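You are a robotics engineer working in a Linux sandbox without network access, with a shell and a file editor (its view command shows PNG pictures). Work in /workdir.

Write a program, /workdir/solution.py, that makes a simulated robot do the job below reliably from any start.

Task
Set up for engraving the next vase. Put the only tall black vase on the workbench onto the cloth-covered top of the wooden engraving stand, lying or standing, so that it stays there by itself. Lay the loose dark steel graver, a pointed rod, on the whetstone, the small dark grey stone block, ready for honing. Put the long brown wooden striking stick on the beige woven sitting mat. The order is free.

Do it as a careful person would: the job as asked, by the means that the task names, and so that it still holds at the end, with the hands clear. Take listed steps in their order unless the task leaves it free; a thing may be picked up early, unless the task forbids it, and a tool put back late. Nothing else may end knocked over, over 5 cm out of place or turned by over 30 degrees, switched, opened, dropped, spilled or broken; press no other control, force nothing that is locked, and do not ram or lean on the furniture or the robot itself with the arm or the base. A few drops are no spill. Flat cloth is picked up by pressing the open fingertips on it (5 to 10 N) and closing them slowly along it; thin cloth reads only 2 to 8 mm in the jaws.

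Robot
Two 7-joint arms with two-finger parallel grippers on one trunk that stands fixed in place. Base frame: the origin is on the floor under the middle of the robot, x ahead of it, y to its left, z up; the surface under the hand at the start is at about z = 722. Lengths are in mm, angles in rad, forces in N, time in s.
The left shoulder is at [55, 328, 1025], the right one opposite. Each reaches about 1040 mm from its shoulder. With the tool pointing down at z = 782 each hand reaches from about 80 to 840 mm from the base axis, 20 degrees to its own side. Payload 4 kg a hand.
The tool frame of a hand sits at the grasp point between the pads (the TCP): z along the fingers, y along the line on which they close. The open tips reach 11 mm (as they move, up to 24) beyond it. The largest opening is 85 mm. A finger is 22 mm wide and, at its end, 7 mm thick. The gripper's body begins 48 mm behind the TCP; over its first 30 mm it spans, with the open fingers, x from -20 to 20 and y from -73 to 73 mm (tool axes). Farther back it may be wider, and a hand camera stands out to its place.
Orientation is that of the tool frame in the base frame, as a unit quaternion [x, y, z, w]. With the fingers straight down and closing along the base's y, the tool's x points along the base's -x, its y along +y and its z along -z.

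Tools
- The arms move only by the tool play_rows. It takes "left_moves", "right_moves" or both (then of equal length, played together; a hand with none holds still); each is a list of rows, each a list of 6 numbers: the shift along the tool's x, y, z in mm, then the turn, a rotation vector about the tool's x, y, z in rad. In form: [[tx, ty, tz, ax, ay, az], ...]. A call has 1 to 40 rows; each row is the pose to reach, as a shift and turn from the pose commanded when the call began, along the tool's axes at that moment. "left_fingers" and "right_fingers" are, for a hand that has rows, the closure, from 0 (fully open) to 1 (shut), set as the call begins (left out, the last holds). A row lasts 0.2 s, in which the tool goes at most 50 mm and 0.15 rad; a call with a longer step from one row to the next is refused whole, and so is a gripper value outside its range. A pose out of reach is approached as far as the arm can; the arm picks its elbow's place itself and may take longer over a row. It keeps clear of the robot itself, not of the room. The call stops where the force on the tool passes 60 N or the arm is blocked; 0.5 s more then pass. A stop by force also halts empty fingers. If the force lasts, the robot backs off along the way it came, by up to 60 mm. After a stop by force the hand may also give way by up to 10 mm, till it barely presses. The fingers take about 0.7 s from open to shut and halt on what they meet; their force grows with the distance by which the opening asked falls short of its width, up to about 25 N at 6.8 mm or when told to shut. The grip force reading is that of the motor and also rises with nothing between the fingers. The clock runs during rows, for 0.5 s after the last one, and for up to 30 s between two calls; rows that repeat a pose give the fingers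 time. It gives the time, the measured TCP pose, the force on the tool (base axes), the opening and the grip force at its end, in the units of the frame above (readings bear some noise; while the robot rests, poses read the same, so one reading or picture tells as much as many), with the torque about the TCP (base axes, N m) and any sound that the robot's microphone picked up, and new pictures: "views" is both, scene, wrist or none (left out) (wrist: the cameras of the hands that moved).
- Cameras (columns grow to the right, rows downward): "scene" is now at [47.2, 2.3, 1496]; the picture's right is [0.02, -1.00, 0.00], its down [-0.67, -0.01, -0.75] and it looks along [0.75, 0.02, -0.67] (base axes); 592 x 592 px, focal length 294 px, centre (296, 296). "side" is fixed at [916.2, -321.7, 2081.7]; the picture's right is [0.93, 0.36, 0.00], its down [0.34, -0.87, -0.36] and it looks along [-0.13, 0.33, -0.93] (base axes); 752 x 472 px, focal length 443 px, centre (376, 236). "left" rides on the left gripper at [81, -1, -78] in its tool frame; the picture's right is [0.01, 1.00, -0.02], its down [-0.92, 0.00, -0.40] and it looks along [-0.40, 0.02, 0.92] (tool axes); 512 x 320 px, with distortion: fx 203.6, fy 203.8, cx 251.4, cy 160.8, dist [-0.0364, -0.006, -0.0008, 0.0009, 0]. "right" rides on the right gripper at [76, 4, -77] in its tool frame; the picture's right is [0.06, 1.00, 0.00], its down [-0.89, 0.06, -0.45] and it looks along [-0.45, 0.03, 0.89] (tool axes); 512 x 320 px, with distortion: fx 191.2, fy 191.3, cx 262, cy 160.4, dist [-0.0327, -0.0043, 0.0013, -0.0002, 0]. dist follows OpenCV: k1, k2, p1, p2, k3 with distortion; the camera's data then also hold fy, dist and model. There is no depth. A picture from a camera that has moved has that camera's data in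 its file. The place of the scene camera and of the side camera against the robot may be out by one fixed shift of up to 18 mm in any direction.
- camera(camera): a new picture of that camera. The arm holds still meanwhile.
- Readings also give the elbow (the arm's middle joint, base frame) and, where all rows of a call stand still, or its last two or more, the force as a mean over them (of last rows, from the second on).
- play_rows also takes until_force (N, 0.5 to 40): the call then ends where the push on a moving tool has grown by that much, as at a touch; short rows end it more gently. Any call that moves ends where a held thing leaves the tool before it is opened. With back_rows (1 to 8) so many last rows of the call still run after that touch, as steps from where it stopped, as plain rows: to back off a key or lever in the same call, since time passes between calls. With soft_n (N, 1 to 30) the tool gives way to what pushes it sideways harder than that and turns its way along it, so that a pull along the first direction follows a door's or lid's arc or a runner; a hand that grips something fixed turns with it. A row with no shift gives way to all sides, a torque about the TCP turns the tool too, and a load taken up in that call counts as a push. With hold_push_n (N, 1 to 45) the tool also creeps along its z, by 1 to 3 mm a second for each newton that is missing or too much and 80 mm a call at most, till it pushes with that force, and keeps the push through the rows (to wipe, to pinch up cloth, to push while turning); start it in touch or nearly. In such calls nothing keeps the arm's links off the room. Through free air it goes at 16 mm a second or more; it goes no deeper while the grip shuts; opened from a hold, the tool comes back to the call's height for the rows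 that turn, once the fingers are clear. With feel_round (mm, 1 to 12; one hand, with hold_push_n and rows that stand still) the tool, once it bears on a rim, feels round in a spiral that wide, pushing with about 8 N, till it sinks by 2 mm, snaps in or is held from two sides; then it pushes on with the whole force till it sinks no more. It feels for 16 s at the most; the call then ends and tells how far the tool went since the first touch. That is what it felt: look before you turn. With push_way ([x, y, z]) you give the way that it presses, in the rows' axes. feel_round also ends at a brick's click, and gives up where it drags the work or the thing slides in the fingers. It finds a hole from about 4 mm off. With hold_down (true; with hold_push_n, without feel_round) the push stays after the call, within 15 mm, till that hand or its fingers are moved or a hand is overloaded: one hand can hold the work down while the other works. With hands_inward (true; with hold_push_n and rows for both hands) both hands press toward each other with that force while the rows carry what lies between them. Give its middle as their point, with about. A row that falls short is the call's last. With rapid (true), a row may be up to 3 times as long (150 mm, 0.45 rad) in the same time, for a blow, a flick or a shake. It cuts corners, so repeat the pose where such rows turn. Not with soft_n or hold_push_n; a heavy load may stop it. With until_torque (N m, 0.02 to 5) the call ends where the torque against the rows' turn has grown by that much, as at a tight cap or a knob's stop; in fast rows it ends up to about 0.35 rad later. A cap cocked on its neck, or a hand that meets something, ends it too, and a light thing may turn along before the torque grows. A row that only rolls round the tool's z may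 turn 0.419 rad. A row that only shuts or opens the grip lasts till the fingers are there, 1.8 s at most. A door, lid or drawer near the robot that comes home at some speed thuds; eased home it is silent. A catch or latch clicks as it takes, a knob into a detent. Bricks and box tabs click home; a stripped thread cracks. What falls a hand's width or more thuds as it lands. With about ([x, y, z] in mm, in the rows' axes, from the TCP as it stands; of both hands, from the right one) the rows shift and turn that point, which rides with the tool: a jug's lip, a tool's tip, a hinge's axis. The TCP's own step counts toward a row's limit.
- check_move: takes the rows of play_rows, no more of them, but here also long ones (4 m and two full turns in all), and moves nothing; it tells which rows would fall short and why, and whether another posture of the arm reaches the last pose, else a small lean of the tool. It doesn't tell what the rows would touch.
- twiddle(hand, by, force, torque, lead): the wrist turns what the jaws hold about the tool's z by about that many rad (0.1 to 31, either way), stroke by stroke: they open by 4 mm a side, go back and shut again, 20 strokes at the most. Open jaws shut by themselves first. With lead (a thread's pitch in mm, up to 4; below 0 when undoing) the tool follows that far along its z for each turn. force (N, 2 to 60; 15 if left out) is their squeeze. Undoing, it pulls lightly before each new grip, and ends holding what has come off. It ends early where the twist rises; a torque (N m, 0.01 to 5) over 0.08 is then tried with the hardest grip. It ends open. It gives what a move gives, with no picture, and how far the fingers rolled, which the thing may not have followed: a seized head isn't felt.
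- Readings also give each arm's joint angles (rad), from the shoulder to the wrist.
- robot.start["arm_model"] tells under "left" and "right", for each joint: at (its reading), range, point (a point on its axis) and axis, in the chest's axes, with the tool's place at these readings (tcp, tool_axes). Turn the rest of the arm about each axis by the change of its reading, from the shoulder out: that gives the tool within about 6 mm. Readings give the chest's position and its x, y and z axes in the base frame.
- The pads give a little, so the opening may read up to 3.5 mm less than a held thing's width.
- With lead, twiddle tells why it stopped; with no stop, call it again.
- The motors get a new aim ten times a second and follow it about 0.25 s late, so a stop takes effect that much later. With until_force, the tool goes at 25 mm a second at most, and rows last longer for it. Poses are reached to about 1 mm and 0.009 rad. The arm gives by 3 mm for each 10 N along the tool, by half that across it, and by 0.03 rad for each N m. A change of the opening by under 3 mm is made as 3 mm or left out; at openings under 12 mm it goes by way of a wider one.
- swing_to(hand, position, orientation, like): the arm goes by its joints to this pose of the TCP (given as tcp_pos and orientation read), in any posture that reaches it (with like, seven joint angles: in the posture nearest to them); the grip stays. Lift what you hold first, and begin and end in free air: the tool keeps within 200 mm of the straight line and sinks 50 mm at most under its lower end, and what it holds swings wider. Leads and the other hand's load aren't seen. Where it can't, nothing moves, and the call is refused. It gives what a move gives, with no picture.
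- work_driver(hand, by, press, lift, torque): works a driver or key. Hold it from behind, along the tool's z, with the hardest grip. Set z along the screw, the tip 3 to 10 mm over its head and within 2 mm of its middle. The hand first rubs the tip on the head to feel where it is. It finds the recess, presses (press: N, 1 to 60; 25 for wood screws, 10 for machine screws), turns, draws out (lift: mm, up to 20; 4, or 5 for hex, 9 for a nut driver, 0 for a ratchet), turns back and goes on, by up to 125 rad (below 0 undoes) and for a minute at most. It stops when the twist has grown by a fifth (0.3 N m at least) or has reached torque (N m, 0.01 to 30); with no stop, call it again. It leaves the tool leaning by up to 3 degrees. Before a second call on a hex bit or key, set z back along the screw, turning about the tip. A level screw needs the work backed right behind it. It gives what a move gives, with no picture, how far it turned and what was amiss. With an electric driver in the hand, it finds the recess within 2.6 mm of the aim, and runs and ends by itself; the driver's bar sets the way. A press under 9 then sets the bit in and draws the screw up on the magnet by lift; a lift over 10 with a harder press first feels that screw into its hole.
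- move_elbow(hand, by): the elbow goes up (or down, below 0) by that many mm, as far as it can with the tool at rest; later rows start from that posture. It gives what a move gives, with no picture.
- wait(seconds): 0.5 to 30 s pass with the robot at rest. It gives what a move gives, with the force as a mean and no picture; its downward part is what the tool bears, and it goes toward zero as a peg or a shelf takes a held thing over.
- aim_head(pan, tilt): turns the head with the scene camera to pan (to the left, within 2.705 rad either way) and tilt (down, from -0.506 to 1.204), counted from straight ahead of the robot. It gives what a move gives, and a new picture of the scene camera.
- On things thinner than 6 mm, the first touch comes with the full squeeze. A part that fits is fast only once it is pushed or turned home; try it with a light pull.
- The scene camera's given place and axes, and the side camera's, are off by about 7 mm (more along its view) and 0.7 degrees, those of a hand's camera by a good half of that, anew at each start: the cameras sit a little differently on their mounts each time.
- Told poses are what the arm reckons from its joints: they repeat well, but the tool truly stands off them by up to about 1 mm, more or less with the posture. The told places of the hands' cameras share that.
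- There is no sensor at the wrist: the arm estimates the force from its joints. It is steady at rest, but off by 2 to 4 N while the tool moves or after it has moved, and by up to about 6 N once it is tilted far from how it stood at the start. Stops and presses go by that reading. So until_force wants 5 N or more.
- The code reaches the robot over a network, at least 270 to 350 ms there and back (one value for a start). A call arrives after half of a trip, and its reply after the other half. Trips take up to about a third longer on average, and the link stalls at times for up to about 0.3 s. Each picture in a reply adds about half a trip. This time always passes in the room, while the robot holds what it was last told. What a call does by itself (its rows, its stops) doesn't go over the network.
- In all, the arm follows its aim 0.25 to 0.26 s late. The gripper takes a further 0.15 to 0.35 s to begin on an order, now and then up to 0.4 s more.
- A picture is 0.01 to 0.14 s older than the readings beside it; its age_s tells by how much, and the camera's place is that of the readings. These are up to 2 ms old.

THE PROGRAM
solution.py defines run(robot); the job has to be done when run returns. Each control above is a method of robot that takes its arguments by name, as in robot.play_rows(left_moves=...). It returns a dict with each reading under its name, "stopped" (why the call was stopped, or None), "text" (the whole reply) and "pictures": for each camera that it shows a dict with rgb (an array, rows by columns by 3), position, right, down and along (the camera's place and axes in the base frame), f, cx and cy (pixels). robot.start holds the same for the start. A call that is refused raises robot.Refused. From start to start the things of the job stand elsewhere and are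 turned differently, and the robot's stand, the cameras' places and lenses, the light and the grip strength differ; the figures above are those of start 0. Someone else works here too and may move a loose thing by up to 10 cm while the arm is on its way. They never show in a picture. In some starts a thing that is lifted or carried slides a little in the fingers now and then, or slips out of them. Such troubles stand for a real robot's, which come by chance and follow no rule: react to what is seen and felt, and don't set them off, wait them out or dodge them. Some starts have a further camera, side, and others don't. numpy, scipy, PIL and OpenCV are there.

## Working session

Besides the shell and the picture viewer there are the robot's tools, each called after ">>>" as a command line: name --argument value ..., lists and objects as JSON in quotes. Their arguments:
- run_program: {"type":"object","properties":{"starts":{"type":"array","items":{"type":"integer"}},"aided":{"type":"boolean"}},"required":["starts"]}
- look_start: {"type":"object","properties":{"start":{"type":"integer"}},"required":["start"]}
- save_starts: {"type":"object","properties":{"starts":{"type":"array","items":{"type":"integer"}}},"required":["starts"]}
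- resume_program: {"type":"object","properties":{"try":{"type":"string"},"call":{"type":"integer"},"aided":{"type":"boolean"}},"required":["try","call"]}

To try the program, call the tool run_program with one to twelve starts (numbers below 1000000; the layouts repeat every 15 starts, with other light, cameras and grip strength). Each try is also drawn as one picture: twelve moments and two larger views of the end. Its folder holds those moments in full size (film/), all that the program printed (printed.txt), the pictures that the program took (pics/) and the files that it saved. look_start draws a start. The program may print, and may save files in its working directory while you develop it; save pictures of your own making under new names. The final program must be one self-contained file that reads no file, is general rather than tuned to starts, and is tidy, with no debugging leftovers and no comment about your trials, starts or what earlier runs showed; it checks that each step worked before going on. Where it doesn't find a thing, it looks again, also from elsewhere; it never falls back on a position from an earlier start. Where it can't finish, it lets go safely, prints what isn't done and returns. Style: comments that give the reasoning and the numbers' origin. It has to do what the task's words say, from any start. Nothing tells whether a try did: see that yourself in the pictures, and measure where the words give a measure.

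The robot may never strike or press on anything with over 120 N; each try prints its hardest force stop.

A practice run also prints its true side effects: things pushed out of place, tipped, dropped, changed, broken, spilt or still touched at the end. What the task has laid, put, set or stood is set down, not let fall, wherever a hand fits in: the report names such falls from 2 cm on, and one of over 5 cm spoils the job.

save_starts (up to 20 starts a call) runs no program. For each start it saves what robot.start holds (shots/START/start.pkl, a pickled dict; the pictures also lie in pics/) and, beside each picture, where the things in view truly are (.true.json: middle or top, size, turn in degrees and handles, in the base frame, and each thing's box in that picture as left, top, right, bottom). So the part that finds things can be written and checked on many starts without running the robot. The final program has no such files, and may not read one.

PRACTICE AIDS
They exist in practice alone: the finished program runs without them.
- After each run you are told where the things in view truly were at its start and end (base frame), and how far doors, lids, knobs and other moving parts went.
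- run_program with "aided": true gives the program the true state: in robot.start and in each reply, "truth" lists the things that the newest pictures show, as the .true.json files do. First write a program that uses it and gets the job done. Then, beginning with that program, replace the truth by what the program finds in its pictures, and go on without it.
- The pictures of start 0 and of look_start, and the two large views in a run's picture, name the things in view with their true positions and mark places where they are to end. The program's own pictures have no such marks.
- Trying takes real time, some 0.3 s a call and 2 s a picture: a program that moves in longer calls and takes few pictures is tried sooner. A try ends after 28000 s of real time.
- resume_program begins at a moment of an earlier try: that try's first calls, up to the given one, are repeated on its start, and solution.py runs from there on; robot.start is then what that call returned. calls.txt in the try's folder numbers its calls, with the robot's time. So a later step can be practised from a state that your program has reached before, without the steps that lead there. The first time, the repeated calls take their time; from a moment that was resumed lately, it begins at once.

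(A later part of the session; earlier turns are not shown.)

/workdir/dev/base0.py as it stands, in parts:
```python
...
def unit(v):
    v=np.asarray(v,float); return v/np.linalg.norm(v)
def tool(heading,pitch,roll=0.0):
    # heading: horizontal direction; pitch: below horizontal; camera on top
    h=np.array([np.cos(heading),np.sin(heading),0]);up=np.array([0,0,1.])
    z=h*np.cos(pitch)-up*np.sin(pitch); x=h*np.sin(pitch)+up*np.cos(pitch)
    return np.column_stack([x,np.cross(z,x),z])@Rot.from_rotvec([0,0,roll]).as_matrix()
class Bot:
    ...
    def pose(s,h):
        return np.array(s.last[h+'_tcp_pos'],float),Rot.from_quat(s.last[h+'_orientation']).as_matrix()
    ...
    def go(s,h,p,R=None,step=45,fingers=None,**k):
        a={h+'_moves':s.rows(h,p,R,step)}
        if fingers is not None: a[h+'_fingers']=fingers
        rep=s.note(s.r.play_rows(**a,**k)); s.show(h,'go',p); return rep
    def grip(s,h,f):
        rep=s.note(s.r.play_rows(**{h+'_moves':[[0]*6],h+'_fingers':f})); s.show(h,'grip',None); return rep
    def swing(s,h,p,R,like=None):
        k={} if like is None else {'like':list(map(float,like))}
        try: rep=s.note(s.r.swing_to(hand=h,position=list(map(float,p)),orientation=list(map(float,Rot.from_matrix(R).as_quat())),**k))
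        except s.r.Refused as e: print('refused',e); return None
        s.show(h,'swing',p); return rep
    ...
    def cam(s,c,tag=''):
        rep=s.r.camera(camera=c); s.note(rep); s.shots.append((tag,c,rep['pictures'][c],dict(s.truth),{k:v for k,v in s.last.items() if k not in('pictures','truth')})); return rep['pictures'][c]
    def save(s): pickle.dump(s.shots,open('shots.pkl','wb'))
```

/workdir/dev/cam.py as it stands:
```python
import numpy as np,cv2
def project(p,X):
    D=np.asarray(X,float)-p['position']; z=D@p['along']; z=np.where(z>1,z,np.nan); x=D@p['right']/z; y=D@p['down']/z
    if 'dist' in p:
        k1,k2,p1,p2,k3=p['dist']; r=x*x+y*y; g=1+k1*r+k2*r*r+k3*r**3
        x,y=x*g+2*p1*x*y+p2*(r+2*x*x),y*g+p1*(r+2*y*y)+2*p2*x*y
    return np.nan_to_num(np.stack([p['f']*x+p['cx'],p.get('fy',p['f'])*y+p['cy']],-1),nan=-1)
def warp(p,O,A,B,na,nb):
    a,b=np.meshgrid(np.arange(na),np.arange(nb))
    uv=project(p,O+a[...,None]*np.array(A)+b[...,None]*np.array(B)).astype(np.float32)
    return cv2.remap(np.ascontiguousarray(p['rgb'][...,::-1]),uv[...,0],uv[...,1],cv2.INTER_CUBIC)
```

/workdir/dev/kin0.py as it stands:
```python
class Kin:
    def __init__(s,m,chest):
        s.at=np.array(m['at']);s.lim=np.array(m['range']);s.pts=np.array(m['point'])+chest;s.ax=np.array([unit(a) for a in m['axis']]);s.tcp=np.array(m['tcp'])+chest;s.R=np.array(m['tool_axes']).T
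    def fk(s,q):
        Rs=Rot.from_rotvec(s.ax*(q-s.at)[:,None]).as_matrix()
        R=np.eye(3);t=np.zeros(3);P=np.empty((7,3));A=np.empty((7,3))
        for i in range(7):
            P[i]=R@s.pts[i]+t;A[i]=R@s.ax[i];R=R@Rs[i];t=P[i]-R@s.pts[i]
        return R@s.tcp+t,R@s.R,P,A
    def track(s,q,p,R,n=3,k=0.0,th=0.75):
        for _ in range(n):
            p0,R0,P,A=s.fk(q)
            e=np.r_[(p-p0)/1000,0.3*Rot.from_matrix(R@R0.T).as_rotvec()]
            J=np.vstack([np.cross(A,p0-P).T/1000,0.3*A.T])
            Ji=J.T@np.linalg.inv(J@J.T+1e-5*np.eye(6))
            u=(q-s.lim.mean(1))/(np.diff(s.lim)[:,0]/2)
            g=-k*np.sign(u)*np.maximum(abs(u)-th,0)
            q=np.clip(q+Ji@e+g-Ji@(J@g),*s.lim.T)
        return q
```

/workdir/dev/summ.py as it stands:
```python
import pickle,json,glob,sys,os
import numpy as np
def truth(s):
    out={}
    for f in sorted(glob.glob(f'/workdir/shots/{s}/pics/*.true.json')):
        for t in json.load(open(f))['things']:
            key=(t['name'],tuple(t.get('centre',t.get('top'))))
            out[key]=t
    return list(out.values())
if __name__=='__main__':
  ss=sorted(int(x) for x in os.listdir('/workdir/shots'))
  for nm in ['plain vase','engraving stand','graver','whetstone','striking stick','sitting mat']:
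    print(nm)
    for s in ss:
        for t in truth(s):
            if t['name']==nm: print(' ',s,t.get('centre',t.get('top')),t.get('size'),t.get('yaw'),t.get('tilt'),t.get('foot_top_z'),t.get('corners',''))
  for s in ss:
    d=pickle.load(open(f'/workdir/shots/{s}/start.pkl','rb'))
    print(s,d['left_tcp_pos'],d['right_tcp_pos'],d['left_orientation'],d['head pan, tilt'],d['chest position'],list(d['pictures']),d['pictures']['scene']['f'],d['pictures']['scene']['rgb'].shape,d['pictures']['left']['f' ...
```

```bash
cd /workdir; sed -e 's/ q \[.*el \[[^]]*\]//' runs/003_start2/printed.txt | cut -c1-210
```

```text
-220 [2.6, 2.4, 2.1, 1.3, -1.4, -1.6, -0.2, 2.4, 2.3]
-100 [3.1, 2.8, 2.9, 1.7, -0.7, -1.3, 1.0, 2.7, 2.5]
-60 [2.7, 2.8, 2.8, 1.4, -0.8, -1.0, 1.2, 2.7, 2.6]
-20 [2.5, 2.8, 2.7, 1.0, -0.9, -1.2, 0.4, 2.4, 3.0]
30 [2.4, 2.6, 2.7, 1.0, -1.2, -1.9, 1.1, 2.8, 2.6]
go left 250.2 [ 700  250 1250] [699.3, 249.4, 1248.4] F [1.8, -0.4, -5.2] T [0.14, -0.67, 0.09] w 85.1 None
go left 253.9 [ 676. -192. 1209.] [676.5, -190.2, 1207.5] F [1.5, -1.0, -3.3] T [-0.06, -0.45, -0.04] w 85.1 None
go left 256.5 [ 706. -218. 1009.] [705.4, -220.2, 1010.0] F [0.8, -0.8, -3.6] T [-0.14, -0.54, 0.02] w 85.1 None
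go left 258.8 [ 790. -289. 1009.] [790.1, -290.0, 1010.0] F [1.3, -2.1, -3.7] T [-0.2, -0.46, 0.16] w 85.1 None
grip left 262.1 None [789.8, -289.1, 1009.5] F [0.8, -0.3, -1.8] T [-0.12, -0.42, -0.05] w 50.2 None
[0.2, -0.2, -0.2]
go left 266.1 [ 790. -289. 1039.] [790.4, -289.1, 1009.8] F [0.3, -1.9, -4.0] T [-0.11, -0.67, 0.01] w 50.2 stopped in row 2 (left hand): the arm was blocked; the commanded pose is now the measured one
[1.3, -1.8, -3.8]
go left 270.1 [ 698. -211. 1389.] [760.8, -268.9, 1012.4] F [-0.4, -2.7, -10.3] T [-0.2, -0.64, 0.3] w 50.2 stopped in row 7 (left hand): the arm was blocked; the commanded pose is now the measured one
{'name': 'plain vase', 'centre': [759.0, -260.0, 919.0], 'size': [98.0, 96.0, 404.0], 'yaw': -57.0, 'tilt': 4, 'foot_top_z': [713.0, 1124.0]}
go left 276.3 [ 866.  254. 1370.] [885.3, 243.9, 1304.2] F [3.1, -2.4, -15.3] T [-0.04, -0.67, 0.25] w 49.2 stopped in row 22 (left hand): the arm was blocked; the commanded pose is now the measured one
go left 278.1 [ 866.  254. 1325.] [881.1, 243.8, 1303.1] F [2.6, -1.7, -13.0] T [0.03, -0.63, 0.28] w 49.2 stopped in row 5 (left hand): the force on the tool changed by as much as was asked; the commanded pose
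grip left 280.4 None [880.5, 243.8, 1302.7] F [3.4, -3.0, -13.9] T [-0.12, -0.65, 0.16] w 49.2 None
grip left 282.1 None [879.8, 245.1, 1304.9] F [1.8, -1.6, -11.5] T [0.48, -0.69, 0.16] w 84.8 None
## -50 0 0.096 {'name': 'plain vase', 'centre': [862.0, 220.0, 1122.0], 'size': [98.0, 96.0, 404.0], 'yaw': -37.0, 'tilt': 7, 'foot_top_z': [914.0, 1330.0]} [-32.00761524 -33.87262032  75.8       ]
grip left 289.8 None [880.4, 244.2, 1303.2] F [2.4, -2.3, -6.0] T [-0.17, -0.61, 0.1] w 60.7 None
go left 292.0 [ 880.  244. 1333.] [879.3, 243.3, 1334.9] F [2.0, -2.4, -13.1] T [0.06, -0.75, 0.3] w 60.1 None
go left 293.9 [ 865.  229. 1370.] [865.4, 229.3, 1368.8] F [2.7, -2.0, -12.9] T [-0.02, -0.59, 0.18] w 58.7 None
go left 297.8 [ 865.  229. 1325.] [865.1, 229.8, 1324.4] F [1.8, -2.1, -12.1] T [-0.12, -0.63, 0.26] w 57.8 None
grip left 298.8 None [865.6, 229.3, 1324.9] F [1.3, -1.6, -12.5] T [-0.01, -0.58, 0.14] w 57.8 None
grip left 300.2 None [866.1, 229.3, 1324.7] F [1.9, -1.7, -13.1] T [0.28, -0.79, 0.14] w 85.1 None
## -50 -25 0.096 {'name': 'plain vase', 'centre': [850.0, 218.0, 1140.0], 'size': [98.0, 96.0, 404.0], 'yaw': -34.0, 'tilt': 3, 'foot_top_z': [935.0, 1345.0]} [-43.57130508 -10.87642794  93.8       ]
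grip left 308.3 None [865.6, 228.9, 1323.4] F [2.1, -2.3, -7.9] T [-0.05, -0.79, 0.1] w 61.7 None
go left 310.2 [ 866.  229. 1353.] [865.3, 229.5, 1354.8] F [1.8, -2.3, -14.5] T [-0.06, -0.85, 0.37] w 61.1 None
go left 311.4 [ 865.  204. 1370.] [865.1, 205.1, 1370.6] F [2.3, -2.5, -13.6] T [0.13, -0.85, 0.34] w 60.1 None
go left 315.5 [ 865.  204. 1325.] [864.3, 203.8, 1324.8] F [2.0, -0.4, -12.1] T [0.19, -0.48, 0.13] w 60.1 None
grip left 317.3 None [864.9, 203.7, 1323.9] F [2.8, -0.9, -11.9] T [0.04, -0.44, 0.15] w 60.1 None
grip left 318.9 None [864.4, 204.0, 1323.6] F [1.7, -2.5, -13.6] T [0.07, -0.99, 0.36] w 85.1 None
## -50 -50 0.096 {'name': 'plain vase', 'centre': [843.0, 205.0, 1140.0], 'size': [98.0, 96.0, 404.0], 'yaw': -36.0, 'tilt': 3, 'foot_top_z': [935.0, 1345.0]} [-50.13499492   1.11976444  93.8       ]
grip left 326.4 None [864.4, 203.5, 1323.2] F [1.4, -1.1, -6.2] T [0.13, -0.7, 0.19] w 62.4 None
go left 327.8 [ 864.  204. 1353.] [864.6, 203.9, 1354.8] F [3.6, -0.1, -12.2] T [0.12, -0.73, -0.06] w 62.4 None
go left 329.8 [ 866.  279. 1370.] [866.9, 278.6, 1369.2] F [3.5, -3.0, -13.7] T [-0.35, -0.8, 0.04] w 57.8 None
go left 333.0 [ 866.  279. 1325.] [866.1, 277.6, 1339.5] F [2.3, -4.0, -12.2] T [-0.31, -0.65, 0.26] w 57.1 stopped in row 12 (left hand): the force on the tool changed by as much as was asked; the commanded po
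grip left 334.1 None [866.2, 277.2, 1340.3] F [2.0, -5.2, -11.7] T [-0.69, -0.48, 0.25] w 57.1 None
grip left 335.5 None [865.4, 280.0, 1339.2] F [0.8, -3.2, -13.7] T [0.32, -0.92, 0.39] w 85.5 None
## -50 25 0.096 {'name': 'plain vase', 'centre': [829.0, 238.0, 1158.0], 'size': [98.0, 96.0, 404.0], 'yaw': -31.0, 'tilt': 14, 'foot_top_z': [950.0, 1366.0]} [-65.4439254 -40.8688127 111.8      ]
grip left 342.9 None [865.9, 280.4, 1339.4] F [2.6, -1.8, -7.9] T [0.67, -1.1, 0.36] w 80.5 None
go left 344.2 [ 866.  280. 1369.] [866.3, 281.2, 1369.7] F [2.1, -1.7, -13.6] T [0.72, -0.94, 0.37] w 80.5 None
go left 345.4 [ 916.  253. 1375.] [915.6, 252.1, 1375.5] F [2.0, -1.1, -13.5] T [0.65, -0.86, 0.08] w 80.5 None
go left 350.2 [ 916.  253. 1330.] [915.4, 253.7, 1329.6] F [1.7, -2.0, -13.8] T [0.63, -0.97, 0.32] w 80.5 None
grip left 351.2 None [915.3, 253.7, 1329.9] F [1.7, -2.1, -13.8] T [0.64, -0.96, 0.34] w 80.5 None
grip left 352.6 None [915.1, 253.8, 1328.1] F [1.9, -0.1, -13.9] T [0.49, -0.84, 0.14] w 85.5 None
## 0 0 0.096 {'name': 'plain vase', 'centre': [902.0, 225.0, 1146.0], 'size': [98.0, 96.0, 404.0], 'yaw': -32.0, 'tilt': 7, 'foot_top_z': [937.0, 1354.0]} [-42. -28.  95.]
grip left 359.6 None [915.5, 253.8, 1327.4] F [1.8, -2.1, -8.4] T [0.55, -0.6, 0.36] w 80.9 None
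go left 361.1 [ 916.  254. 1357.] [915.5, 254.4, 1359.8] F [0.5, -1.0, -14.6] T [0.49, -1.05, 0.14] w 80.9 None
go left 363.1 [ 894.  254. 1371.] [894.4, 251.7, 1370.4] F [1.4, -2.0, -11.9] T [0.52, -0.79, 0.45] w 80.9 None
go left 367.6 [ 894.  254. 1326.] [893.6, 254.9, 1325.9] F [2.0, -1.5, -11.8] T [0.56, -0.72, 0.27] w 80.9 None
grip left 368.7 None [893.5, 255.4, 1326.9] F [1.0, -1.6, -13.3] T [0.58, -0.94, 0.17] w 80.9 None
grip left 370.1 None [893.6, 255.7, 1324.0] F [1.4, -1.1, -13.8] T [0.55, -0.72, 0.17] w 85.5 None
## -50 0 0.0 {'name': 'plain vase', 'centre': [876.0, 226.0, 1143.0], 'size': [98.0, 96.0, 404.0], 'yaw': -30.0, 'tilt': 8, 'foot_top_z': [935.0, 1350.0]} [-18.00761524 -27.87262032  96.8       ]
grip left 376.9 None [893.4, 255.5, 1324.5] F [1.8, -0.7, -6.3] T [0.59, -0.78, 0.15] w 80.9 None
go left 378.2 [ 893.  256. 1354.] [893.7, 256.1, 1355.9] F [1.4, -0.6, -12.9] T [0.74, -0.7, 0.16] w 80.9 None
```

View /workdir/runs/003_start2/film.png

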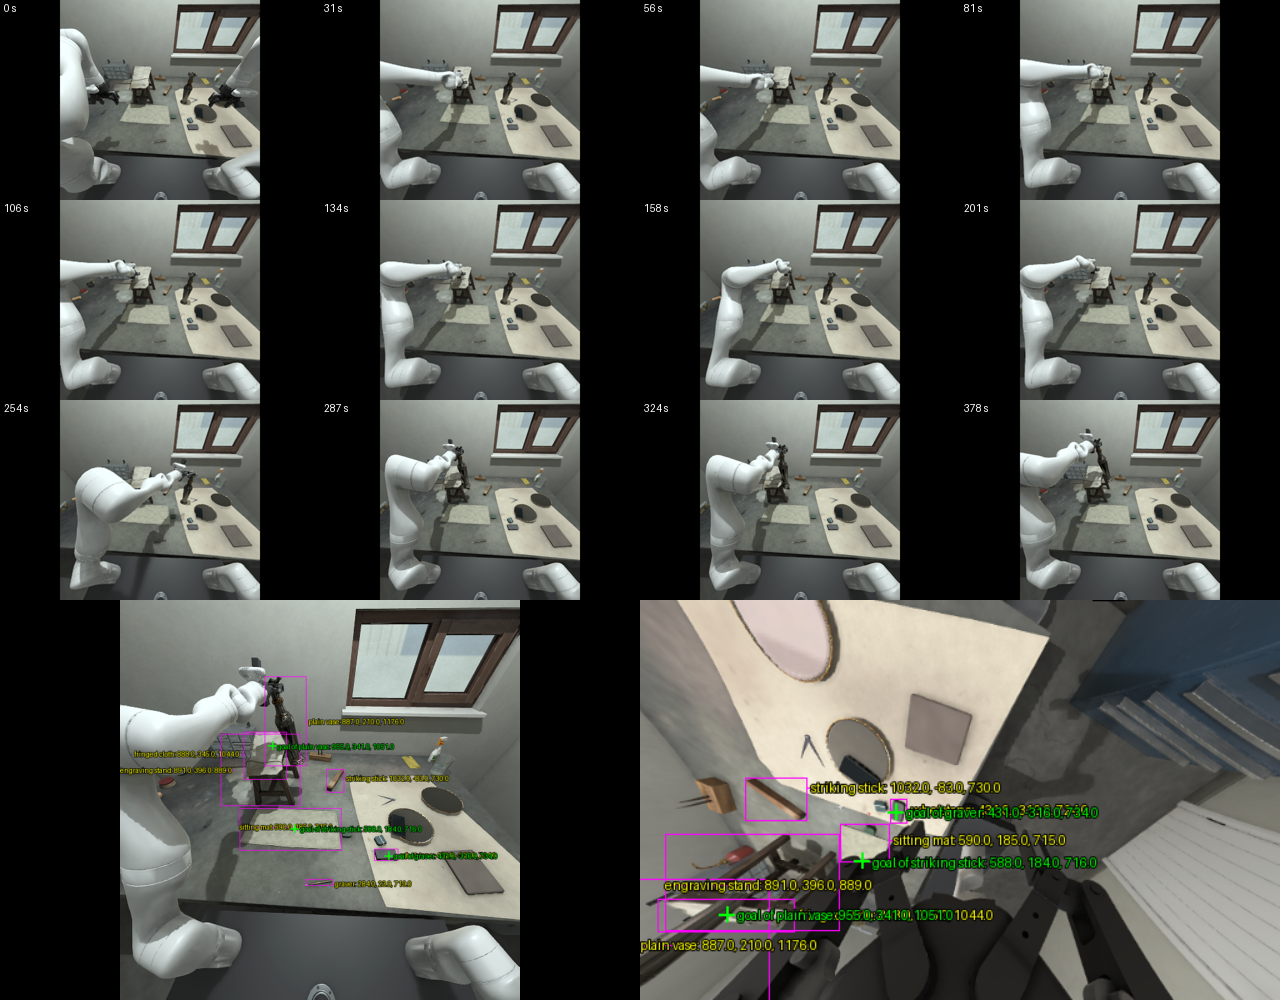

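```bash
cd /workdir; ls runs/003_start2/film; sed -n 140,152p runs/003_start2/calls.txt | cut -c1-250
```

```text
00_0s.png
01_31s.png
02_56s.png
03_81s.png
04_106s.png
05_134s.png
06_158s.png
07_201s.png
08_254s.png
09_287s.png
10_324s.png
11_378s.png
140 253.9 s play_rows
141 256.5 s play_rows
142 256.8 s camera
143 258.8 s play_rows
144 262.1 s play_rows
145 262.4 s camera
146 264.4 s wait
147 266.1 s play_rows
148 268.0 s wait
149 270.1 s play_rows
150 270.4 s camera
151 276.3 s play_rows
152 278.1 s play_rows
```

```bash
cd /workdir; cat > dev/ex3.py <<'E'
def run(robot):
    b=Bot(robot); T=b.truth
    S=np.array(T['engraving stand']['top']); V=np.array(T['plain vase']['centre']); z0=V[2]-202
    ya=np.radians(T['engraving stand']['yaw']+90);U=np.array([np.cos(ya),np.sin(ya),0.096]);W=np.array([-np.sin(ya),np.cos(ya),0])
    b.swing('left',[650,200,1250],tool(-0.2,0.3),like=[0,0.2,0,1.5,0,1.0,0])
    b.swing('right',[200,-700,1150],tool(-1.2,1.57),like=[-1.2,0.2,0,1.5,0,1.0,0])
    sh=np.array([60,330.]);hd=lambda p:np.arctan2(*(p[:2]-sh)[::-1]);e=lambda a:np.array([np.cos(a),np.sin(a),0])
    H=350
    G=np.r_[V[:2],z0+H];a=hd(G);at=lambda r,z,a=a:np.r_[sh,z]+e(a)*r
    b.go('left',G-e(a)*150+[0,0,200],tool(a,0.1));b.go('left',G-e(a)*110,tool(a,0));b.cam('left')
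    b.go('left',G,tool(a,0),step=25);b.grip('left',1);b.cam('left')
    r=np.linalg.norm(G[:2]-sh)
    while r>780:
        print('r',r)
        rep=b.go('left',at(r,z0+H+25),tool(a,0),step=5)
        if not rep['stopped']: break
        r-=20; b.go('left',at(r,z0+H+3),tool(a,0),step=5)
    print(robot.wait(seconds=1)['left_ft_force']);b.cam('left');print(T['plain vase'])
    b.go('left',at(760,z0+H+60),tool(a,0),step=20)
    rep=b.go('left',at(760,z0+H+385),tool(a,0),step=30)
    if rep['stopped']: return
    for r in (840,870,900,925):
        b.go('left',at(r,z0+H+345),tool(a,0),step=15);b.go('left',at(r,z0+H+365),tool(a,0),step=10)
    b.go('left',at(760,z0+H+385),tool(a,0),step=30)
    b.cam('left');print(T['plain vase'])
    for u,v,sl in ((-50,0,0.096),(-50,-25,0.096),(-50,-50,0.096),(-50,25,0.096),(-215,-15,0.096),(-135,0,0.096),(-50,0,0.0)):
        F=S+U*u+W*v;Rs=Rot.from_rotvec(-W*sl).as_matrix();P=F+Rs@[0,0,H];R=Rs@tool(hd(P),0)
        if b.go('left',P+[0,0,45],R,step=30)['stopped']: break
        b.go('left',P-[0,0,15],R,step=3,until_force=9)
        b.grip('left',0.3);b.grip('left',0)
        robot.wait(seconds=4);b.cam('left');t=T['plain vase'];print('##',u,v,sl,t,np.array(t['centre'])-F)
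        if t['tilt']>15: break
        b.grip('left',1);b.go('left',b.pose('left')[0]+[0,0,45],None,step=15)
    b.save()
    print(' '*1500)
E
cat dev/base0.py dev/ex3.py > solution.py
```

```text
(no output)
```

>>> run_program --starts '[2]' --aided true

```text
start 2: the program ran to its end; ended at 221 s after 85 calls; force stops 0; side effects: vase is still touched; picture: runs/004_start2/film.png
truly, at the start (base frame, mm): plain vase middle [790.0, -289.0, 916.0], turned -57.0 degrees; engraving stand top [944.0, 253.0, 1051.0], turned -91.0 degrees; graver middle [284.0, 23.0, 719.0], turned 100.0 degrees; whetstone middle [431.0, -316.0, 724.0], turned -87.0 degrees; striking stick middle [1032.0, -83.0, 730.0], turned 154.0 degrees; sitting mat middle [590.0, 185.0, 715.0], its own corners [[474.0, 465.0, 715.0], [452.0, -90.0, 715.0], [714.0, -72.0, 715.0], [727.0, 440.0, 715.0]], 100% lying open; earphone case lid middle [513.0, -323.0, 730.0], turned to 28.0 degrees (shut 0.0, open 100.0); earphone case middle [505.0, -298.0, 725.0], turned -163.0 degrees
truly, at the end (base frame, mm): plain vase middle [875.0, 257.0, 1294.0], turned -31.0 degrees; engraving stand top [944.0, 253.0, 1051.0], turned -91.0 degrees; graver middle [284.0, 23.0, 719.0], turned 100.0 degrees; whetstone middle [431.0, -316.0, 724.0], turned -87.0 degrees; striking stick middle [1032.0, -83.0, 730.0], turned 154.0 degrees; sitting mat middle [590.0, 185.0, 715.0], its own corners [[474.0, 465.0, 715.0], [452.0, -90.0, 715.0], [714.0, -72.0, 715.0], [727.0, 440.0, 715.0]], 100% lying open; fringed cloth middle [875.0, 270.0, 1045.0], its own corners [[651.0, 327.0, 1007.0], [698.0, 165.0, 1028.0], [1040.0, 161.0, 1062.0], [1084.0, 398.0, 1062.0]], 90%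 lying open
truly, parts that move: earphone case lid turns from 0 (shut) to 100 (open) degrees: 28 at the start, -0 to 28 on the way, 28 at the end; earphone case lid turns from 0 (shut) to 100 (open) degrees: -0 at the start, -0 to -0 on the way, -0 at the end; earphone case lid turns from 0 (shut) to 100 (open) degrees: 28 at the start, 28 to 28 on the way, 28 at the end; dividers leg turns from 2 (shut) to 80 (open) degrees: 52 at the start, 52 to 52 on the way, 52 at the end
ed; the commanded pose now lies on the row's line, as far along as the tool got
grip left 209.4 None [894.2, 254.1, 1392.8] F [2.5, -1.9, -4.5] T [0.12, -0.65, 0.34] w 60.1 q [0.087, 0.532, 0.002, 1.021, -0.337, 0.017, 0.337] el [273.0, 317.1, 1386.8] None
grip left 211.6 None [894.0, 254.3, 1393.9] F [2.7, -0.6, -4.5] T [0.15, -0.52, 0.24] w 84.8 q [0.087, 0.532, 0.002, 1.021, -0.337, 0.016, 0.337] el [273.0, 317.1, 1386.8] None
## -50 0 0.0 {'name': 'plain vase', 'centre': [874.0, 257.0, 1251.0], 'size': [98.0, 96.0, 404.0], 'yaw': -31.0, 'tilt': 2, 'foot_top_z': [1046.0, 1455.0]} [-20.00761524   3.12737968 204.8       ]
grip left 219.3 None [892.8, 253.6, 1395.3] F [1.2, -2.4, -3.0] T [0.05, -1.41, 0.25] w 45.9 q [0.091, 0.529, 0.007, 1.018, -0.339, 0.024, 0.335] el [271.9, 316.0, 1388.1] None
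go left 220.9 [ 893.  254. 1440.] [895.8, 253.6, 1436.8] F [1.2, -0.2, -12.9] T [0.23, -0.64, 0.17] w 45.9 q [0.148, 0.546, 0.134, 0.857, -0.347, 0.175, 0.272] el [278.2, 303.0, 1384.0] None
```

```bash
cd /workdir; sed -e 's/ q \[.*el \[[^]]*\]//' -e "s/'name': 'plain vase', //" -e "s/'size': [^]]*\], //" runs/004_start2/printed.txt | grep -v "^grip.*w 59\|^grip.*w 60"| cut -c1-170
```

```text
swing left 9.9 [ 650  200 1250] [649.6, 200.0, 1249.7] F [1.5, 0.1, -4.1] T [0.0, -0.41, 0.0] w 85.1 None
swing right 19.0 [ 200 -700 1150] [199.9, -699.7, 1149.9] F [0.9, -0.1, 0.2] T [-0.12, 0.0, -0.07] w 85.1 None
go left 22.4 [ 676. -192. 1264.] [675.8, -190.3, 1263.2] F [1.8, -0.9, -3.5] T [-0.12, -0.58, -0.17] w 85.1 None
go left 24.2 [ 706. -218. 1064.] [705.3, -217.9, 1066.6] F [2.0, -1.7, -2.3] T [0.04, -0.5, 0.01] w 85.1 None
go left 27.3 [ 790. -289. 1064.] [789.9, -290.2, 1061.0] F [2.7, -1.3, -3.1] T [-0.09, -0.43, -0.13] w 85.1 None
grip left 29.6 None [790.2, -289.7, 1061.1] F [1.7, -1.7, -2.8] T [-0.06, -0.44, 0.05] w 43.9 None
r 957.1107563913384
go left 32.7 [ 790. -289. 1089.] [791.2, -290.1, 1061.4] F [2.5, -1.7, -3.6] T [0.0, -0.57, -0.02] w 43.9 stopped in row 6 (left hand): the arm was blocked; the commanded
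go left 34.5 [ 775. -276. 1067.] [774.6, -275.8, 1061.6] F [1.2, -2.9, -6.8] T [-0.13, -0.61, 0.15] w 43.9 None
r 937.1107563913384
go left 37.0 [ 775. -276. 1089.] [775.9, -277.4, 1061.3] F [1.5, -2.2, -2.9] T [-0.03, -0.53, 0.06] w 43.9 stopped in row 6 (left hand): the arm was blocked; the commande
go left 39.0 [ 759. -263. 1067.] [759.2, -262.9, 1064.2] F [2.1, -1.6, -12.2] T [-0.25, -0.63, -0.03] w 43.9 None
r 917.1107563913384
go left 41.3 [ 759. -263. 1089.] [761.5, -264.3, 1061.9] F [2.6, -3.2, -10.1] T [-0.22, -0.53, 0.11] w 43.9 stopped in row 5 (left hand): the arm was blocked; the command
go left 43.1 [ 744. -250. 1067.] [744.1, -249.4, 1064.2] F [2.1, -1.2, -10.8] T [0.06, -0.33, -0.1] w 43.9 None
r 897.1107563913384
go left 45.0 [ 744. -250. 1089.] [745.1, -251.9, 1075.0] F [1.6, -1.1, -11.6] T [-0.06, -0.46, -0.29] w 43.9 None
[1.9, -1.9, -11.1]
{'centre': [750.0, -254.0, 946.0], 'yaw': -58.0, 'tilt': 3, 'foot_top_z': [741.0, 1151.0]}
go left 50.5 [ 640. -162. 1124.] [635.9, -161.7, 1139.2] F [2.5, -1.1, -13.1] T [-0.14, -0.59, -0.16] w 43.9 None
go left 53.6 [ 640. -162. 1449.] [639.5, -161.7, 1448.6] F [1.4, -1.9, -12.3] T [-0.19, -0.65, 0.04] w 43.9 None
go left 55.8 [ 701. -213. 1409.] [700.9, -212.0, 1408.4] F [2.5, -1.4, -11.8] T [-0.02, -0.54, -0.17] w 43.9 None
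go left 58.0 [ 701. -213. 1429.] [702.0, -212.3, 1428.6] F [0.7, -2.0, -10.5] T [0.1, -0.36, 0.02] w 43.9 None
go left 60.2 [ 724. -233. 1409.] [722.2, -234.1, 1407.6] F [1.2, -2.2, -11.9] T [0.02, -0.46, 0.07] w 43.9 None
go left 62.4 [ 724. -233. 1429.] [724.2, -231.3, 1430.7] F [1.6, -1.6, -11.2] T [-0.03, -0.41, 0.02] w 43.9 None
go left 64.5 [ 746. -252. 1409.] [745.9, -252.5, 1409.5] F [0.7, -2.2, -11.5] T [0.01, -0.56, 0.19] w 43.9 None
go left 65.8 [ 746. -252. 1429.] [746.7, -252.6, 1428.3] F [1.9, -1.5, -12.2] T [-0.04, -0.51, -0.05] w 43.9 None
go left 67.2 [ 766. -268. 1409.] [770.3, -271.6, 1395.6] F [1.9, -0.7, -11.2] T [0.06, -0.39, 0.0] w 43.9 None
go left 68.5 [ 766. -268. 1429.] [818.8, -325.6, 1059.7] F [2.0, -1.7, -5.7] T [0.07, -0.24, -0.07] w 43.6 stopped in row 3 (left hand): the arm was blocked; the commande
go left 71.2 [ 640. -162. 1449.] [768.1, -275.5, 1063.1] F [1.1, 0.3, -9.3] T [-0.07, -0.21, 0.02] w 43.6 stopped in row 8 (left hand): the arm was blocked; the commanded
{'centre': [748.0, -256.0, 921.0], 'yaw': -61.0, 'tilt': 12, 'foot_top_z': [711.0, 1131.0]}
go left 77.6 [ 860.  254. 1440.] [863.0, 253.3, 1438.2] F [1.2, 0.0, -14.5] T [0.25, -0.9, 0.06] w 43.9 None
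go left 82.0 [ 860.  254. 1380.] [859.9, 253.5, 1397.2] F [1.5, -1.1, -5.8] T [0.22, -1.05, 0.05] w 43.9 stopped in row 18 (left hand): the force on the tool changed by a
grip left 86.3 None [861.0, 253.7, 1394.9] F [1.2, -1.0, -3.8] T [-0.01, -0.59, 0.14] w 85.1 None
## -50 0 0.096 {'centre': [860.0, 245.0, 1248.0], 'yaw': -27.0, 'tilt': 7, 'foot_top_z': [1040.0, 1457.0]} [-34.00761524  -8.87262032 201.8       ]
grip left 94.0 None [860.4, 252.8, 1395.1] F [2.6, -3.0, -4.6] T [-0.22, -0.7, 0.1] w 48.5 None
go left 96.9 [ 860.  253. 1440.] [861.6, 253.0, 1439.7] F [2.5, -0.8, -12.7] T [0.11, -0.56, 0.22] w 46.9 None
go left 98.3 [ 860.  229. 1440.] [860.3, 229.9, 1439.6] F [2.0, -2.5, -12.1] T [0.17, -0.56, 0.38] w 46.9 None
go left 103.1 [ 860.  229. 1380.] [858.7, 229.7, 1395.6] F [2.7, -1.6, -7.0] T [-0.01, -0.69, 0.23] w 46.9 stopped in row 20 (left hand): the force on the tool changed by
grip left 107.4 None [859.7, 229.8, 1394.3] F [2.4, -1.8, -4.9] T [0.03, -0.81, 0.23] w 85.1 None
## -50 -25 0.096 {'centre': [856.0, 231.0, 1248.0], 'yaw': -31.0, 'tilt': 7, 'foot_top_z': [1040.0, 1456.0]} [-37.57130508   2.12357206 201.8       ]
grip left 114.8 None [859.6, 229.7, 1394.3] F [2.1, -1.7, -3.9] T [0.1, -0.52, 0.19] w 46.5 None
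go left 117.2 [ 860.  230. 1439.] [859.6, 229.0, 1439.4] F [2.8, -0.7, -13.2] T [0.11, -0.74, 0.19] w 46.5 None
go left 118.4 [ 860.  204. 1440.] [859.7, 203.5, 1440.3] F [1.9, -1.3, -12.3] T [0.02, -0.73, 0.19] w 46.5 None
go left 123.2 [ 860.  204. 1380.] [858.9, 204.8, 1394.1] F [2.0, -1.6, -6.4] T [-0.04, -0.68, 0.14] w 46.9 stopped in row 20 (left hand): the force on the tool changed by
grip left 127.2 None [859.7, 205.1, 1393.4] F [3.0, -1.6, -5.1] T [0.13, -0.75, 0.19] w 85.1 None
## -50 -50 0.096 {'centre': [852.0, 203.0, 1247.0], 'yaw': -33.0, 'tilt': 6, 'foot_top_z': [1039.0, 1455.0]} [-41.13499492  -0.88023556 200.8       ]
grip left 135.1 None [858.7, 205.1, 1393.6] F [-2.6, -1.9, 0.9] T [0.26, 0.91, 0.29] w 45.9 None
go left 137.5 [ 859.  205. 1439.] [859.0, 204.5, 1439.0] F [2.2, -1.5, -14.2] T [0.03, -0.82, 0.18] w 45.9 None
go left 139.7 [ 861.  279. 1440.] [861.4, 279.0, 1439.0] F [1.5, -1.8, -12.9] T [0.1, -0.64, 0.19] w 45.9 None
go left 144.4 [ 861.  279. 1380.] [859.3, 279.4, 1394.0] F [3.0, -2.1, -7.8] T [0.03, -0.86, 0.21] w 45.9 stopped in row 19 (left hand): the force on the tool changed by 
grip left 148.6 None [860.1, 280.0, 1391.8] F [2.5, -3.3, -5.5] T [0.15, -0.83, 0.52] w 84.8 None
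## -50 25 0.096 {'centre': [852.0, 279.0, 1247.0], 'yaw': -29.0, 'tilt': 6, 'foot_top_z': [1039.0, 1455.0]} [-4.24439254e+01  1.31187299e-01  2.00800000e+02]
grip left 156.2 None [859.5, 280.8, 1393.6] F [1.1, -0.1, -1.8] T [0.49, -0.23, 0.18] w 46.5 None
go left 158.4 [ 860.  281. 1439.] [859.8, 279.7, 1438.0] F [3.5, -2.4, -12.7] T [0.29, -0.7, 0.43] w 46.5 None
go left 160.6 [ 695.  242. 1424.] [694.9, 242.3, 1423.4] F [1.4, -2.7, -12.4] T [0.11, -0.6, 0.39] w 46.5 None
go left 165.3 [ 695.  242. 1364.] [695.0, 242.7, 1377.4] F [1.8, -2.1, -7.1] T [0.02, -0.62, 0.36] w 46.5 stopped in row 19 (left hand): the force on the tool changed by 
grip left 169.4 None [696.1, 242.7, 1375.3] F [2.1, -1.0, -4.4] T [0.14, -0.79, 0.17] w 84.8 None
## -215 -15 0.096 {'centre': [688.0, 247.0, 1231.0], 'yaw': -33.0, 'tilt': 7, 'foot_top_z': [1023.0, 1440.0]} [-40.77095944   5.24544804 200.64      ]
grip left 177.1 None [694.9, 242.3, 1376.9] F [2.2, -2.0, -2.1] T [0.09, -0.91, 0.25] w 46.5 None
go left 178.7 [ 695.  242. 1422.] [695.7, 242.5, 1419.9] F [2.1, -1.3, -12.7] T [0.14, -0.71, 0.2] w 46.5 None
go left 180.9 [ 775.  256. 1431.] [775.2, 255.9, 1432.9] F [2.4, -2.1, -13.9] T [0.16, -0.8, 0.3] w 46.5 None
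go left 185.4 [ 775.  256. 1371.] [774.1, 255.3, 1389.7] F [1.6, -1.7, -8.4] T [0.12, -0.52, 0.32] w 46.5 stopped in row 18 (left hand): the force on the tool changed by 
grip left 189.6 None [774.7, 255.8, 1388.0] F [1.3, -2.0, -3.9] T [0.24, -0.59, 0.36] w 84.8 None
## -135 0 0.096 {'centre': [767.0, 257.0, 1243.0], 'yaw': -31.0, 'tilt': 7, 'foot_top_z': [1033.0, 1452.0]} [-42.02056115   1.64392513 204.96      ]
grip left 197.9 None [774.7, 254.7, 1389.2] F [-0.4, -1.5, -0.7] T [0.3, 0.29, 0.3] w 46.5 None
go left 200.1 [ 775.  255. 1434.] [775.3, 256.1, 1433.7] F [3.2, -2.0, -13.0] T [0.09, -0.77, 0.29] w 46.5 None
go left 201.9 [ 894.  254. 1441.] [894.0, 252.7, 1441.2] F [1.4, -0.9, -12.6] T [-0.03, -0.74, 0.12] w 46.5 None
go left 206.8 [ 894.  254. 1381.] [893.0, 254.1, 1396.2] F [1.5, -0.3, -5.0] T [0.15, -0.29, 0.09] w 46.5 stopped in row 20 (left hand): the force on the tool changed by 
grip left 211.6 None [894.0, 254.3, 1393.9] F [2.7, -0.6, -4.5] T [0.15, -0.52, 0.24] w 84.8 None
## -50 0 0.0 {'centre': [874.0, 257.0, 1251.0], 'yaw': -31.0, 'tilt': 2, 'foot_top_z': [1046.0, 1455.0]} [-20.00761524   3.12737968 204.8       ]
grip left 219.3 None [892.8, 253.6, 1395.3] F [1.2, -2.4, -3.0] T [0.05, -1.41, 0.25] w 45.9 None
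go left 220.9 [ 893.  254. 1440.] [895.8, 253.6, 1436.8] F [1.2, -0.2, -12.9] T [0.23, -0.64, 0.17] w 45.9 None
                                                                                                                                                                          
```

```bash
cd /workdir; cat > dev/t2.py <<'E'
exec(open('dev/base0.py').read());exec(open('dev/kin0.py').read())
import re
d=pickle.load(open('shots/2/start.pkl','rb'))
K={h:Kin(d['arm_model'][h],d['chest position']) for h in('left','right')}
np.set_printoptions(precision=1,suppress=True,linewidth=200)
def tq(k,q,W):
    p,R,P,A=k.fk(q);S,E,Wr=P[1],P[3],P[5]
    pts=np.array([S+(E-S)*.237,S+(E-S)*.78,E+(Wr-E)*.24,E+(Wr-E)*.866,Wr+(p-Wr)*.147,Wr+(p-Wr)*.44,Wr+(p-Wr)*.70,p])
    w=np.r_[np.array([1.164,1.164,.93,.678,.678,.5,1.0])*9.81,W]
    return np.array([np.cross(pts[j-1:]-P[j],np.outer(w[j-1:],[0,0,-1])).sum(0)@A[j]/1000 for j in range(1,7)])
if __name__=='__main__':
  for l in list(open('runs/004_start2/printed.txt'))[:32]:
    if not l.startswith(('go left')): continue
    q=np.array(eval(re.search(r' q (\[.*?\])',l).group(1)))
    print(l[:58],'blocked' in l,tq(K['left'],q,8.8))
  k=K['left']
  print('stretch',tq(k,np.array([0,1.57+.28,0,.035,0,0,0]),0))
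  for r,z in ((780,1430),(850,1430),(890,1430),(850,1080),(950,1080)):
    for hd in (0,0.3,0.6):
      o=[]
      for sw in (0,.3,.6,.9,1.2,1.5):
        q=np.array([0,.5,0,1.2,0,0,0.]);p=np.array([60+r,330,z]);R=tool(hd,-0.1)
        Wr=p-R[:,2]*309.5;S=np.array([60,330,1025.]);D=np.linalg.norm(Wr-S);n=(Wr-S)/D
        if D>733: continue
        a=(D*D+420.8**2-314.4**2)/2/D;h=np.sqrt(420.8**2-a*a);side=unit(np.cross(n,[0,0,1]));up=np.cross(side,n)
        E=S+a*n+h*(up*np.cos(sw)+side*np.sin(sw));u=unit(E-S)
        q[0]=-np.arctan2(u[1],u[0]);q[1]=np.arccos(u[2]);f=unit(Wr-E);q[3]=np.arccos(u@f)
        ay=unit(np.cross([0,0,1],u));q[2]=np.arctan2(f@ay,f@np.cross(ay,u));q[4]=0.3;q[5]=0.3
        for _ in range(60):
            p0,R0,P,A=k.fk(q);q[4:]+=0.5*np.linalg.lstsq(A[4:].T,Rot.from_matrix(R@R0.T).as_rotvec(),rcond=1e-2)[0]
        q=k.track(q,p,R,n=5)
        o.append(tq(k,q,8.8)[0])
      print(r,z,hd,np.array(o))
E
python3 dev/t2.py
```

```text
go left 22.4 [ 676. -192. 1264.] [675.8, -190.3, 1263.2] F False [28.2  3.2 16.9 -0.8  4.7 -0. ]
go left 24.2 [ 706. -218. 1064.] [705.3, -217.9, 1066.6] F False [31.7  6.9 12.7 -1.9  5.2 -0. ]
go left 27.3 [ 790. -289. 1064.] [789.9, -290.2, 1061.0] F False [37.4  5.8 14.7 -1.4  5.1 -0. ]
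go left 32.7 [ 790. -289. 1089.] [791.2, -290.1, 1061.4] F True [37.5  5.6 14.9 -1.3  5.1 -0. ]
go left 34.5 [ 775. -276. 1067.] [774.6, -275.8, 1061.6] F False [36.4  6.1 14.4 -1.5  5.2 -0. ]
go left 37.0 [ 775. -276. 1089.] [775.9, -277.4, 1061.3] F True [36.5  5.8 14.6 -1.4  5.2 -0. ]
go left 39.0 [ 759. -263. 1067.] [759.2, -262.9, 1064.2] F False [35.3  6.2 14.1 -1.5  5.2 -0. ]
go left 41.3 [ 759. -263. 1089.] [761.5, -264.3, 1061.9] F True [35.5  6.  14.3 -1.5  5.2 -0. ]
go left 43.1 [ 744. -250. 1067.] [744.1, -249.4, 1064.2] F False [34.3  6.3 13.8 -1.6  5.3 -0. ]
go left 45.0 [ 744. -250. 1089.] [745.1, -251.9, 1075.0] F False [34.4  6.1 14.1 -1.5  5.2 -0. ]
go left 50.5 [ 640. -162. 1124.] [635.9, -161.7, 1139.2] F False [26.6  5.5 13.  -1.8  5.4 -0. ]
go left 53.6 [ 640. -162. 1449.] [639.5, -161.7, 1448.6] F False [25.5 -0.7 17.7  0.3  4.9 -0. ]
go left 55.8 [ 701. -213. 1409.] [700.9, -212.0, 1408.4] F False [30.2 -0.5 17.7  0.3  4.9 -0. ]
go left 58.0 [ 701. -213. 1429.] [702.0, -212.3, 1428.6] F False [30.2 -1.3 17.5  0.5  5.2 -0. ]
go left 60.2 [ 724. -233. 1409.] [722.2, -234.1, 1407.6] F False [31.9 -1.2 17.5  0.5  5.2 -0. ]
go left 62.4 [ 724. -233. 1429.] [724.2, -231.3, 1430.7] F False [31.9 -1.6 17.1  0.6  5.4 -0. ]
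go left 64.5 [ 746. -252. 1409.] [745.9, -252.5, 1409.5] F False [33.8 -1.5 16.8  0.6  5.4 -0. ]
go left 65.8 [ 746. -252. 1429.] [746.7, -252.6, 1428.3] F False [34.  -1.7 16.2  0.5  5.6 -0. ]
go left 67.2 [ 766. -268. 1409.] [770.3, -271.6, 1395.6] F False [35.8 -1.2 15.9  0.5  5.7 -0. ]
go left 68.5 [ 766. -268. 1429.] [818.8, -325.6, 1059.7] F True [40.3 -1.2 16.1  0.4  5.4 -0. ]
go left 71.2 [ 640. -162. 1449.] [768.1, -275.5, 1063.1] F True [36.6 -0.1 16.8  0.1  4.9 -0. ]
go left 77.6 [ 860.  254. 1440.] [863.0, 253.3, 1438.2] F  False [28.4  0.6 17.8 -0.1  5.5 -0. ]
stretch [31.4  0.5 11.7  0.   2.9 -0. ]
780 1430 0 [26.9 25.6 23.7 26.6 26.8 25.1]
780 1430 0.3 [27.5 25.8 23.8 23.  23.3 24.5]
780 1430 0.6 [29.3 28.2 26.9 26.1 26.  26.5]
850 1430 0 [30.9 30.5 29.7 29.1 29.2 29.9]
850 1430 0.3 [31.5 30.8 29.9 29.3 29.2 29.7]
850 1430 0.6 [33.7 33.4 33.1 32.9 32.7 32.8]
890 1430 0 [33.3 33.1 32.7 32.4 32.4 32.8]
890 1430 0.3 [34.  33.7 33.3 33.  32.9 33. ]
890 1430 0.6 []
850 1080 0 [32.9 32.4 31.4 30.3 29.6 29.3]
850 1080 0.3 [33.3 32.4 31.  29.7 28.9 28.5]
850 1080 0.6 [34.4 28.1 32.3 31.1 30.3 29.9]
950 1080 0 [37.6 37.3 36.8 36.1 35.5 35.3]
950 1080 0.3 [36.1 35.9 34.6 36.  34.9 35.1]
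950 1080 0.6 [39.2 38.9 38.5 38.2 37.9 37.7]
```

```bash
cd /workdir
python3 -c "
import sys;sys.path.insert(0,'dev')
from cam import *
from summ import truth
import pickle
from scipy.spatial.transform import Rotation as Rot
S=pickle.load(open('runs/002_start2/shots.pkl','rb'))
segs=[((-195,-118,0),(-215,-70,280)),((-195,118,0),(-215,55,280)),((120,-118,0),(105,-75,310)),((120,118,0),(105,90,310)),((-285,-110,310),(140,-110,351)),((-285,60,310),(140,130,351)),((-285,-110,310),(-285,60,310)),((-285,-100,270),(140,-100,310)),((-160,60,270),(-160,246,270)),((60,60,295),(60,220,295))]
def draw(p,C,yaw,box,k):
    im=cv2.resize(p['rgb'][...,::-1],None,fx=k,fy=k,interpolation=cv2.INTER_CUBIC);im=(255*(im/255.)**.7).astype(np.uint8);R=Rot.from_euler('z',yaw,degrees=True).as_matrix()
    for s in segs:
        uv=project(p,np.array(s)@R.T+C)*k; cv2.line(im,*[tuple(map(int,x)) for x in uv],(0,255,0),1)
    return im[box[1]*k:box[1]*k+480,box[0]*k:box[0]*k+600]
C=np.array([944,253,713.])
a=draw(S[12][2],C,-1,(0,70),3);b=draw(S[5][2],C,-1,(170,100),3);c=draw(S[7][2],C,-1,(40,50),3)
d=pickle.load(open('shots/1/start.pkl','rb'));e=draw(d['pictures']['side'],np.array([996,149,728.]),-3,(280,80),2)
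def hand(p,tcp,q,box,k):
    im=cv2.resize(p['rgb'][...,::-1],None,fx=k,fy=k,interpolation=cv2.INTER_CUBIC);im=(255*(im/255.)**.7).astype(np.uint8);R=Rot.from_quat(q).as_matrix()
    for x,y,z,r in [(0,47,0,11),(0,-47,0,11),(0,55,-30,15),(0,-55,-30,15),(0,52,-65,22),(0,-52,-65,22),(0,0,-105,40),(0,0,-145,42),(0,0,-200,46),(0,0,-260,46),(0,0,-310,48),(80,0,-85,28),(60,25,-155,30),(60,-25,-155,30)]:
        X=R@[x,y,z]+tcp;uv=project(p,X)*k;cv2.circle(im,tuple(map(int,uv)),int(k*r*p['f']/((X-p['position'])@p['along'])),(0,255,0),1)
    return im[box[1]*k:box[1]*k+480,box[0]*k:box[0]*k+600]
d=pickle.load(open('shots/9/start.pkl','rb'));f=hand(d['pictures']['scene'],d['left_tcp_pos'],d['left_orientation'],(70,175),3)
d=pickle.load(open('shots/4/start.pkl','rb'));g=hand(d['pictures']['scene'],d['right_tcp_pos'],d['right_orientation'],(392,220),3)
cv2.imwrite('pics/z.png',np.vstack([np.hstack([a,b,c]),np.hstack([e,f,g])]))
"
```

```text
(no output)
```

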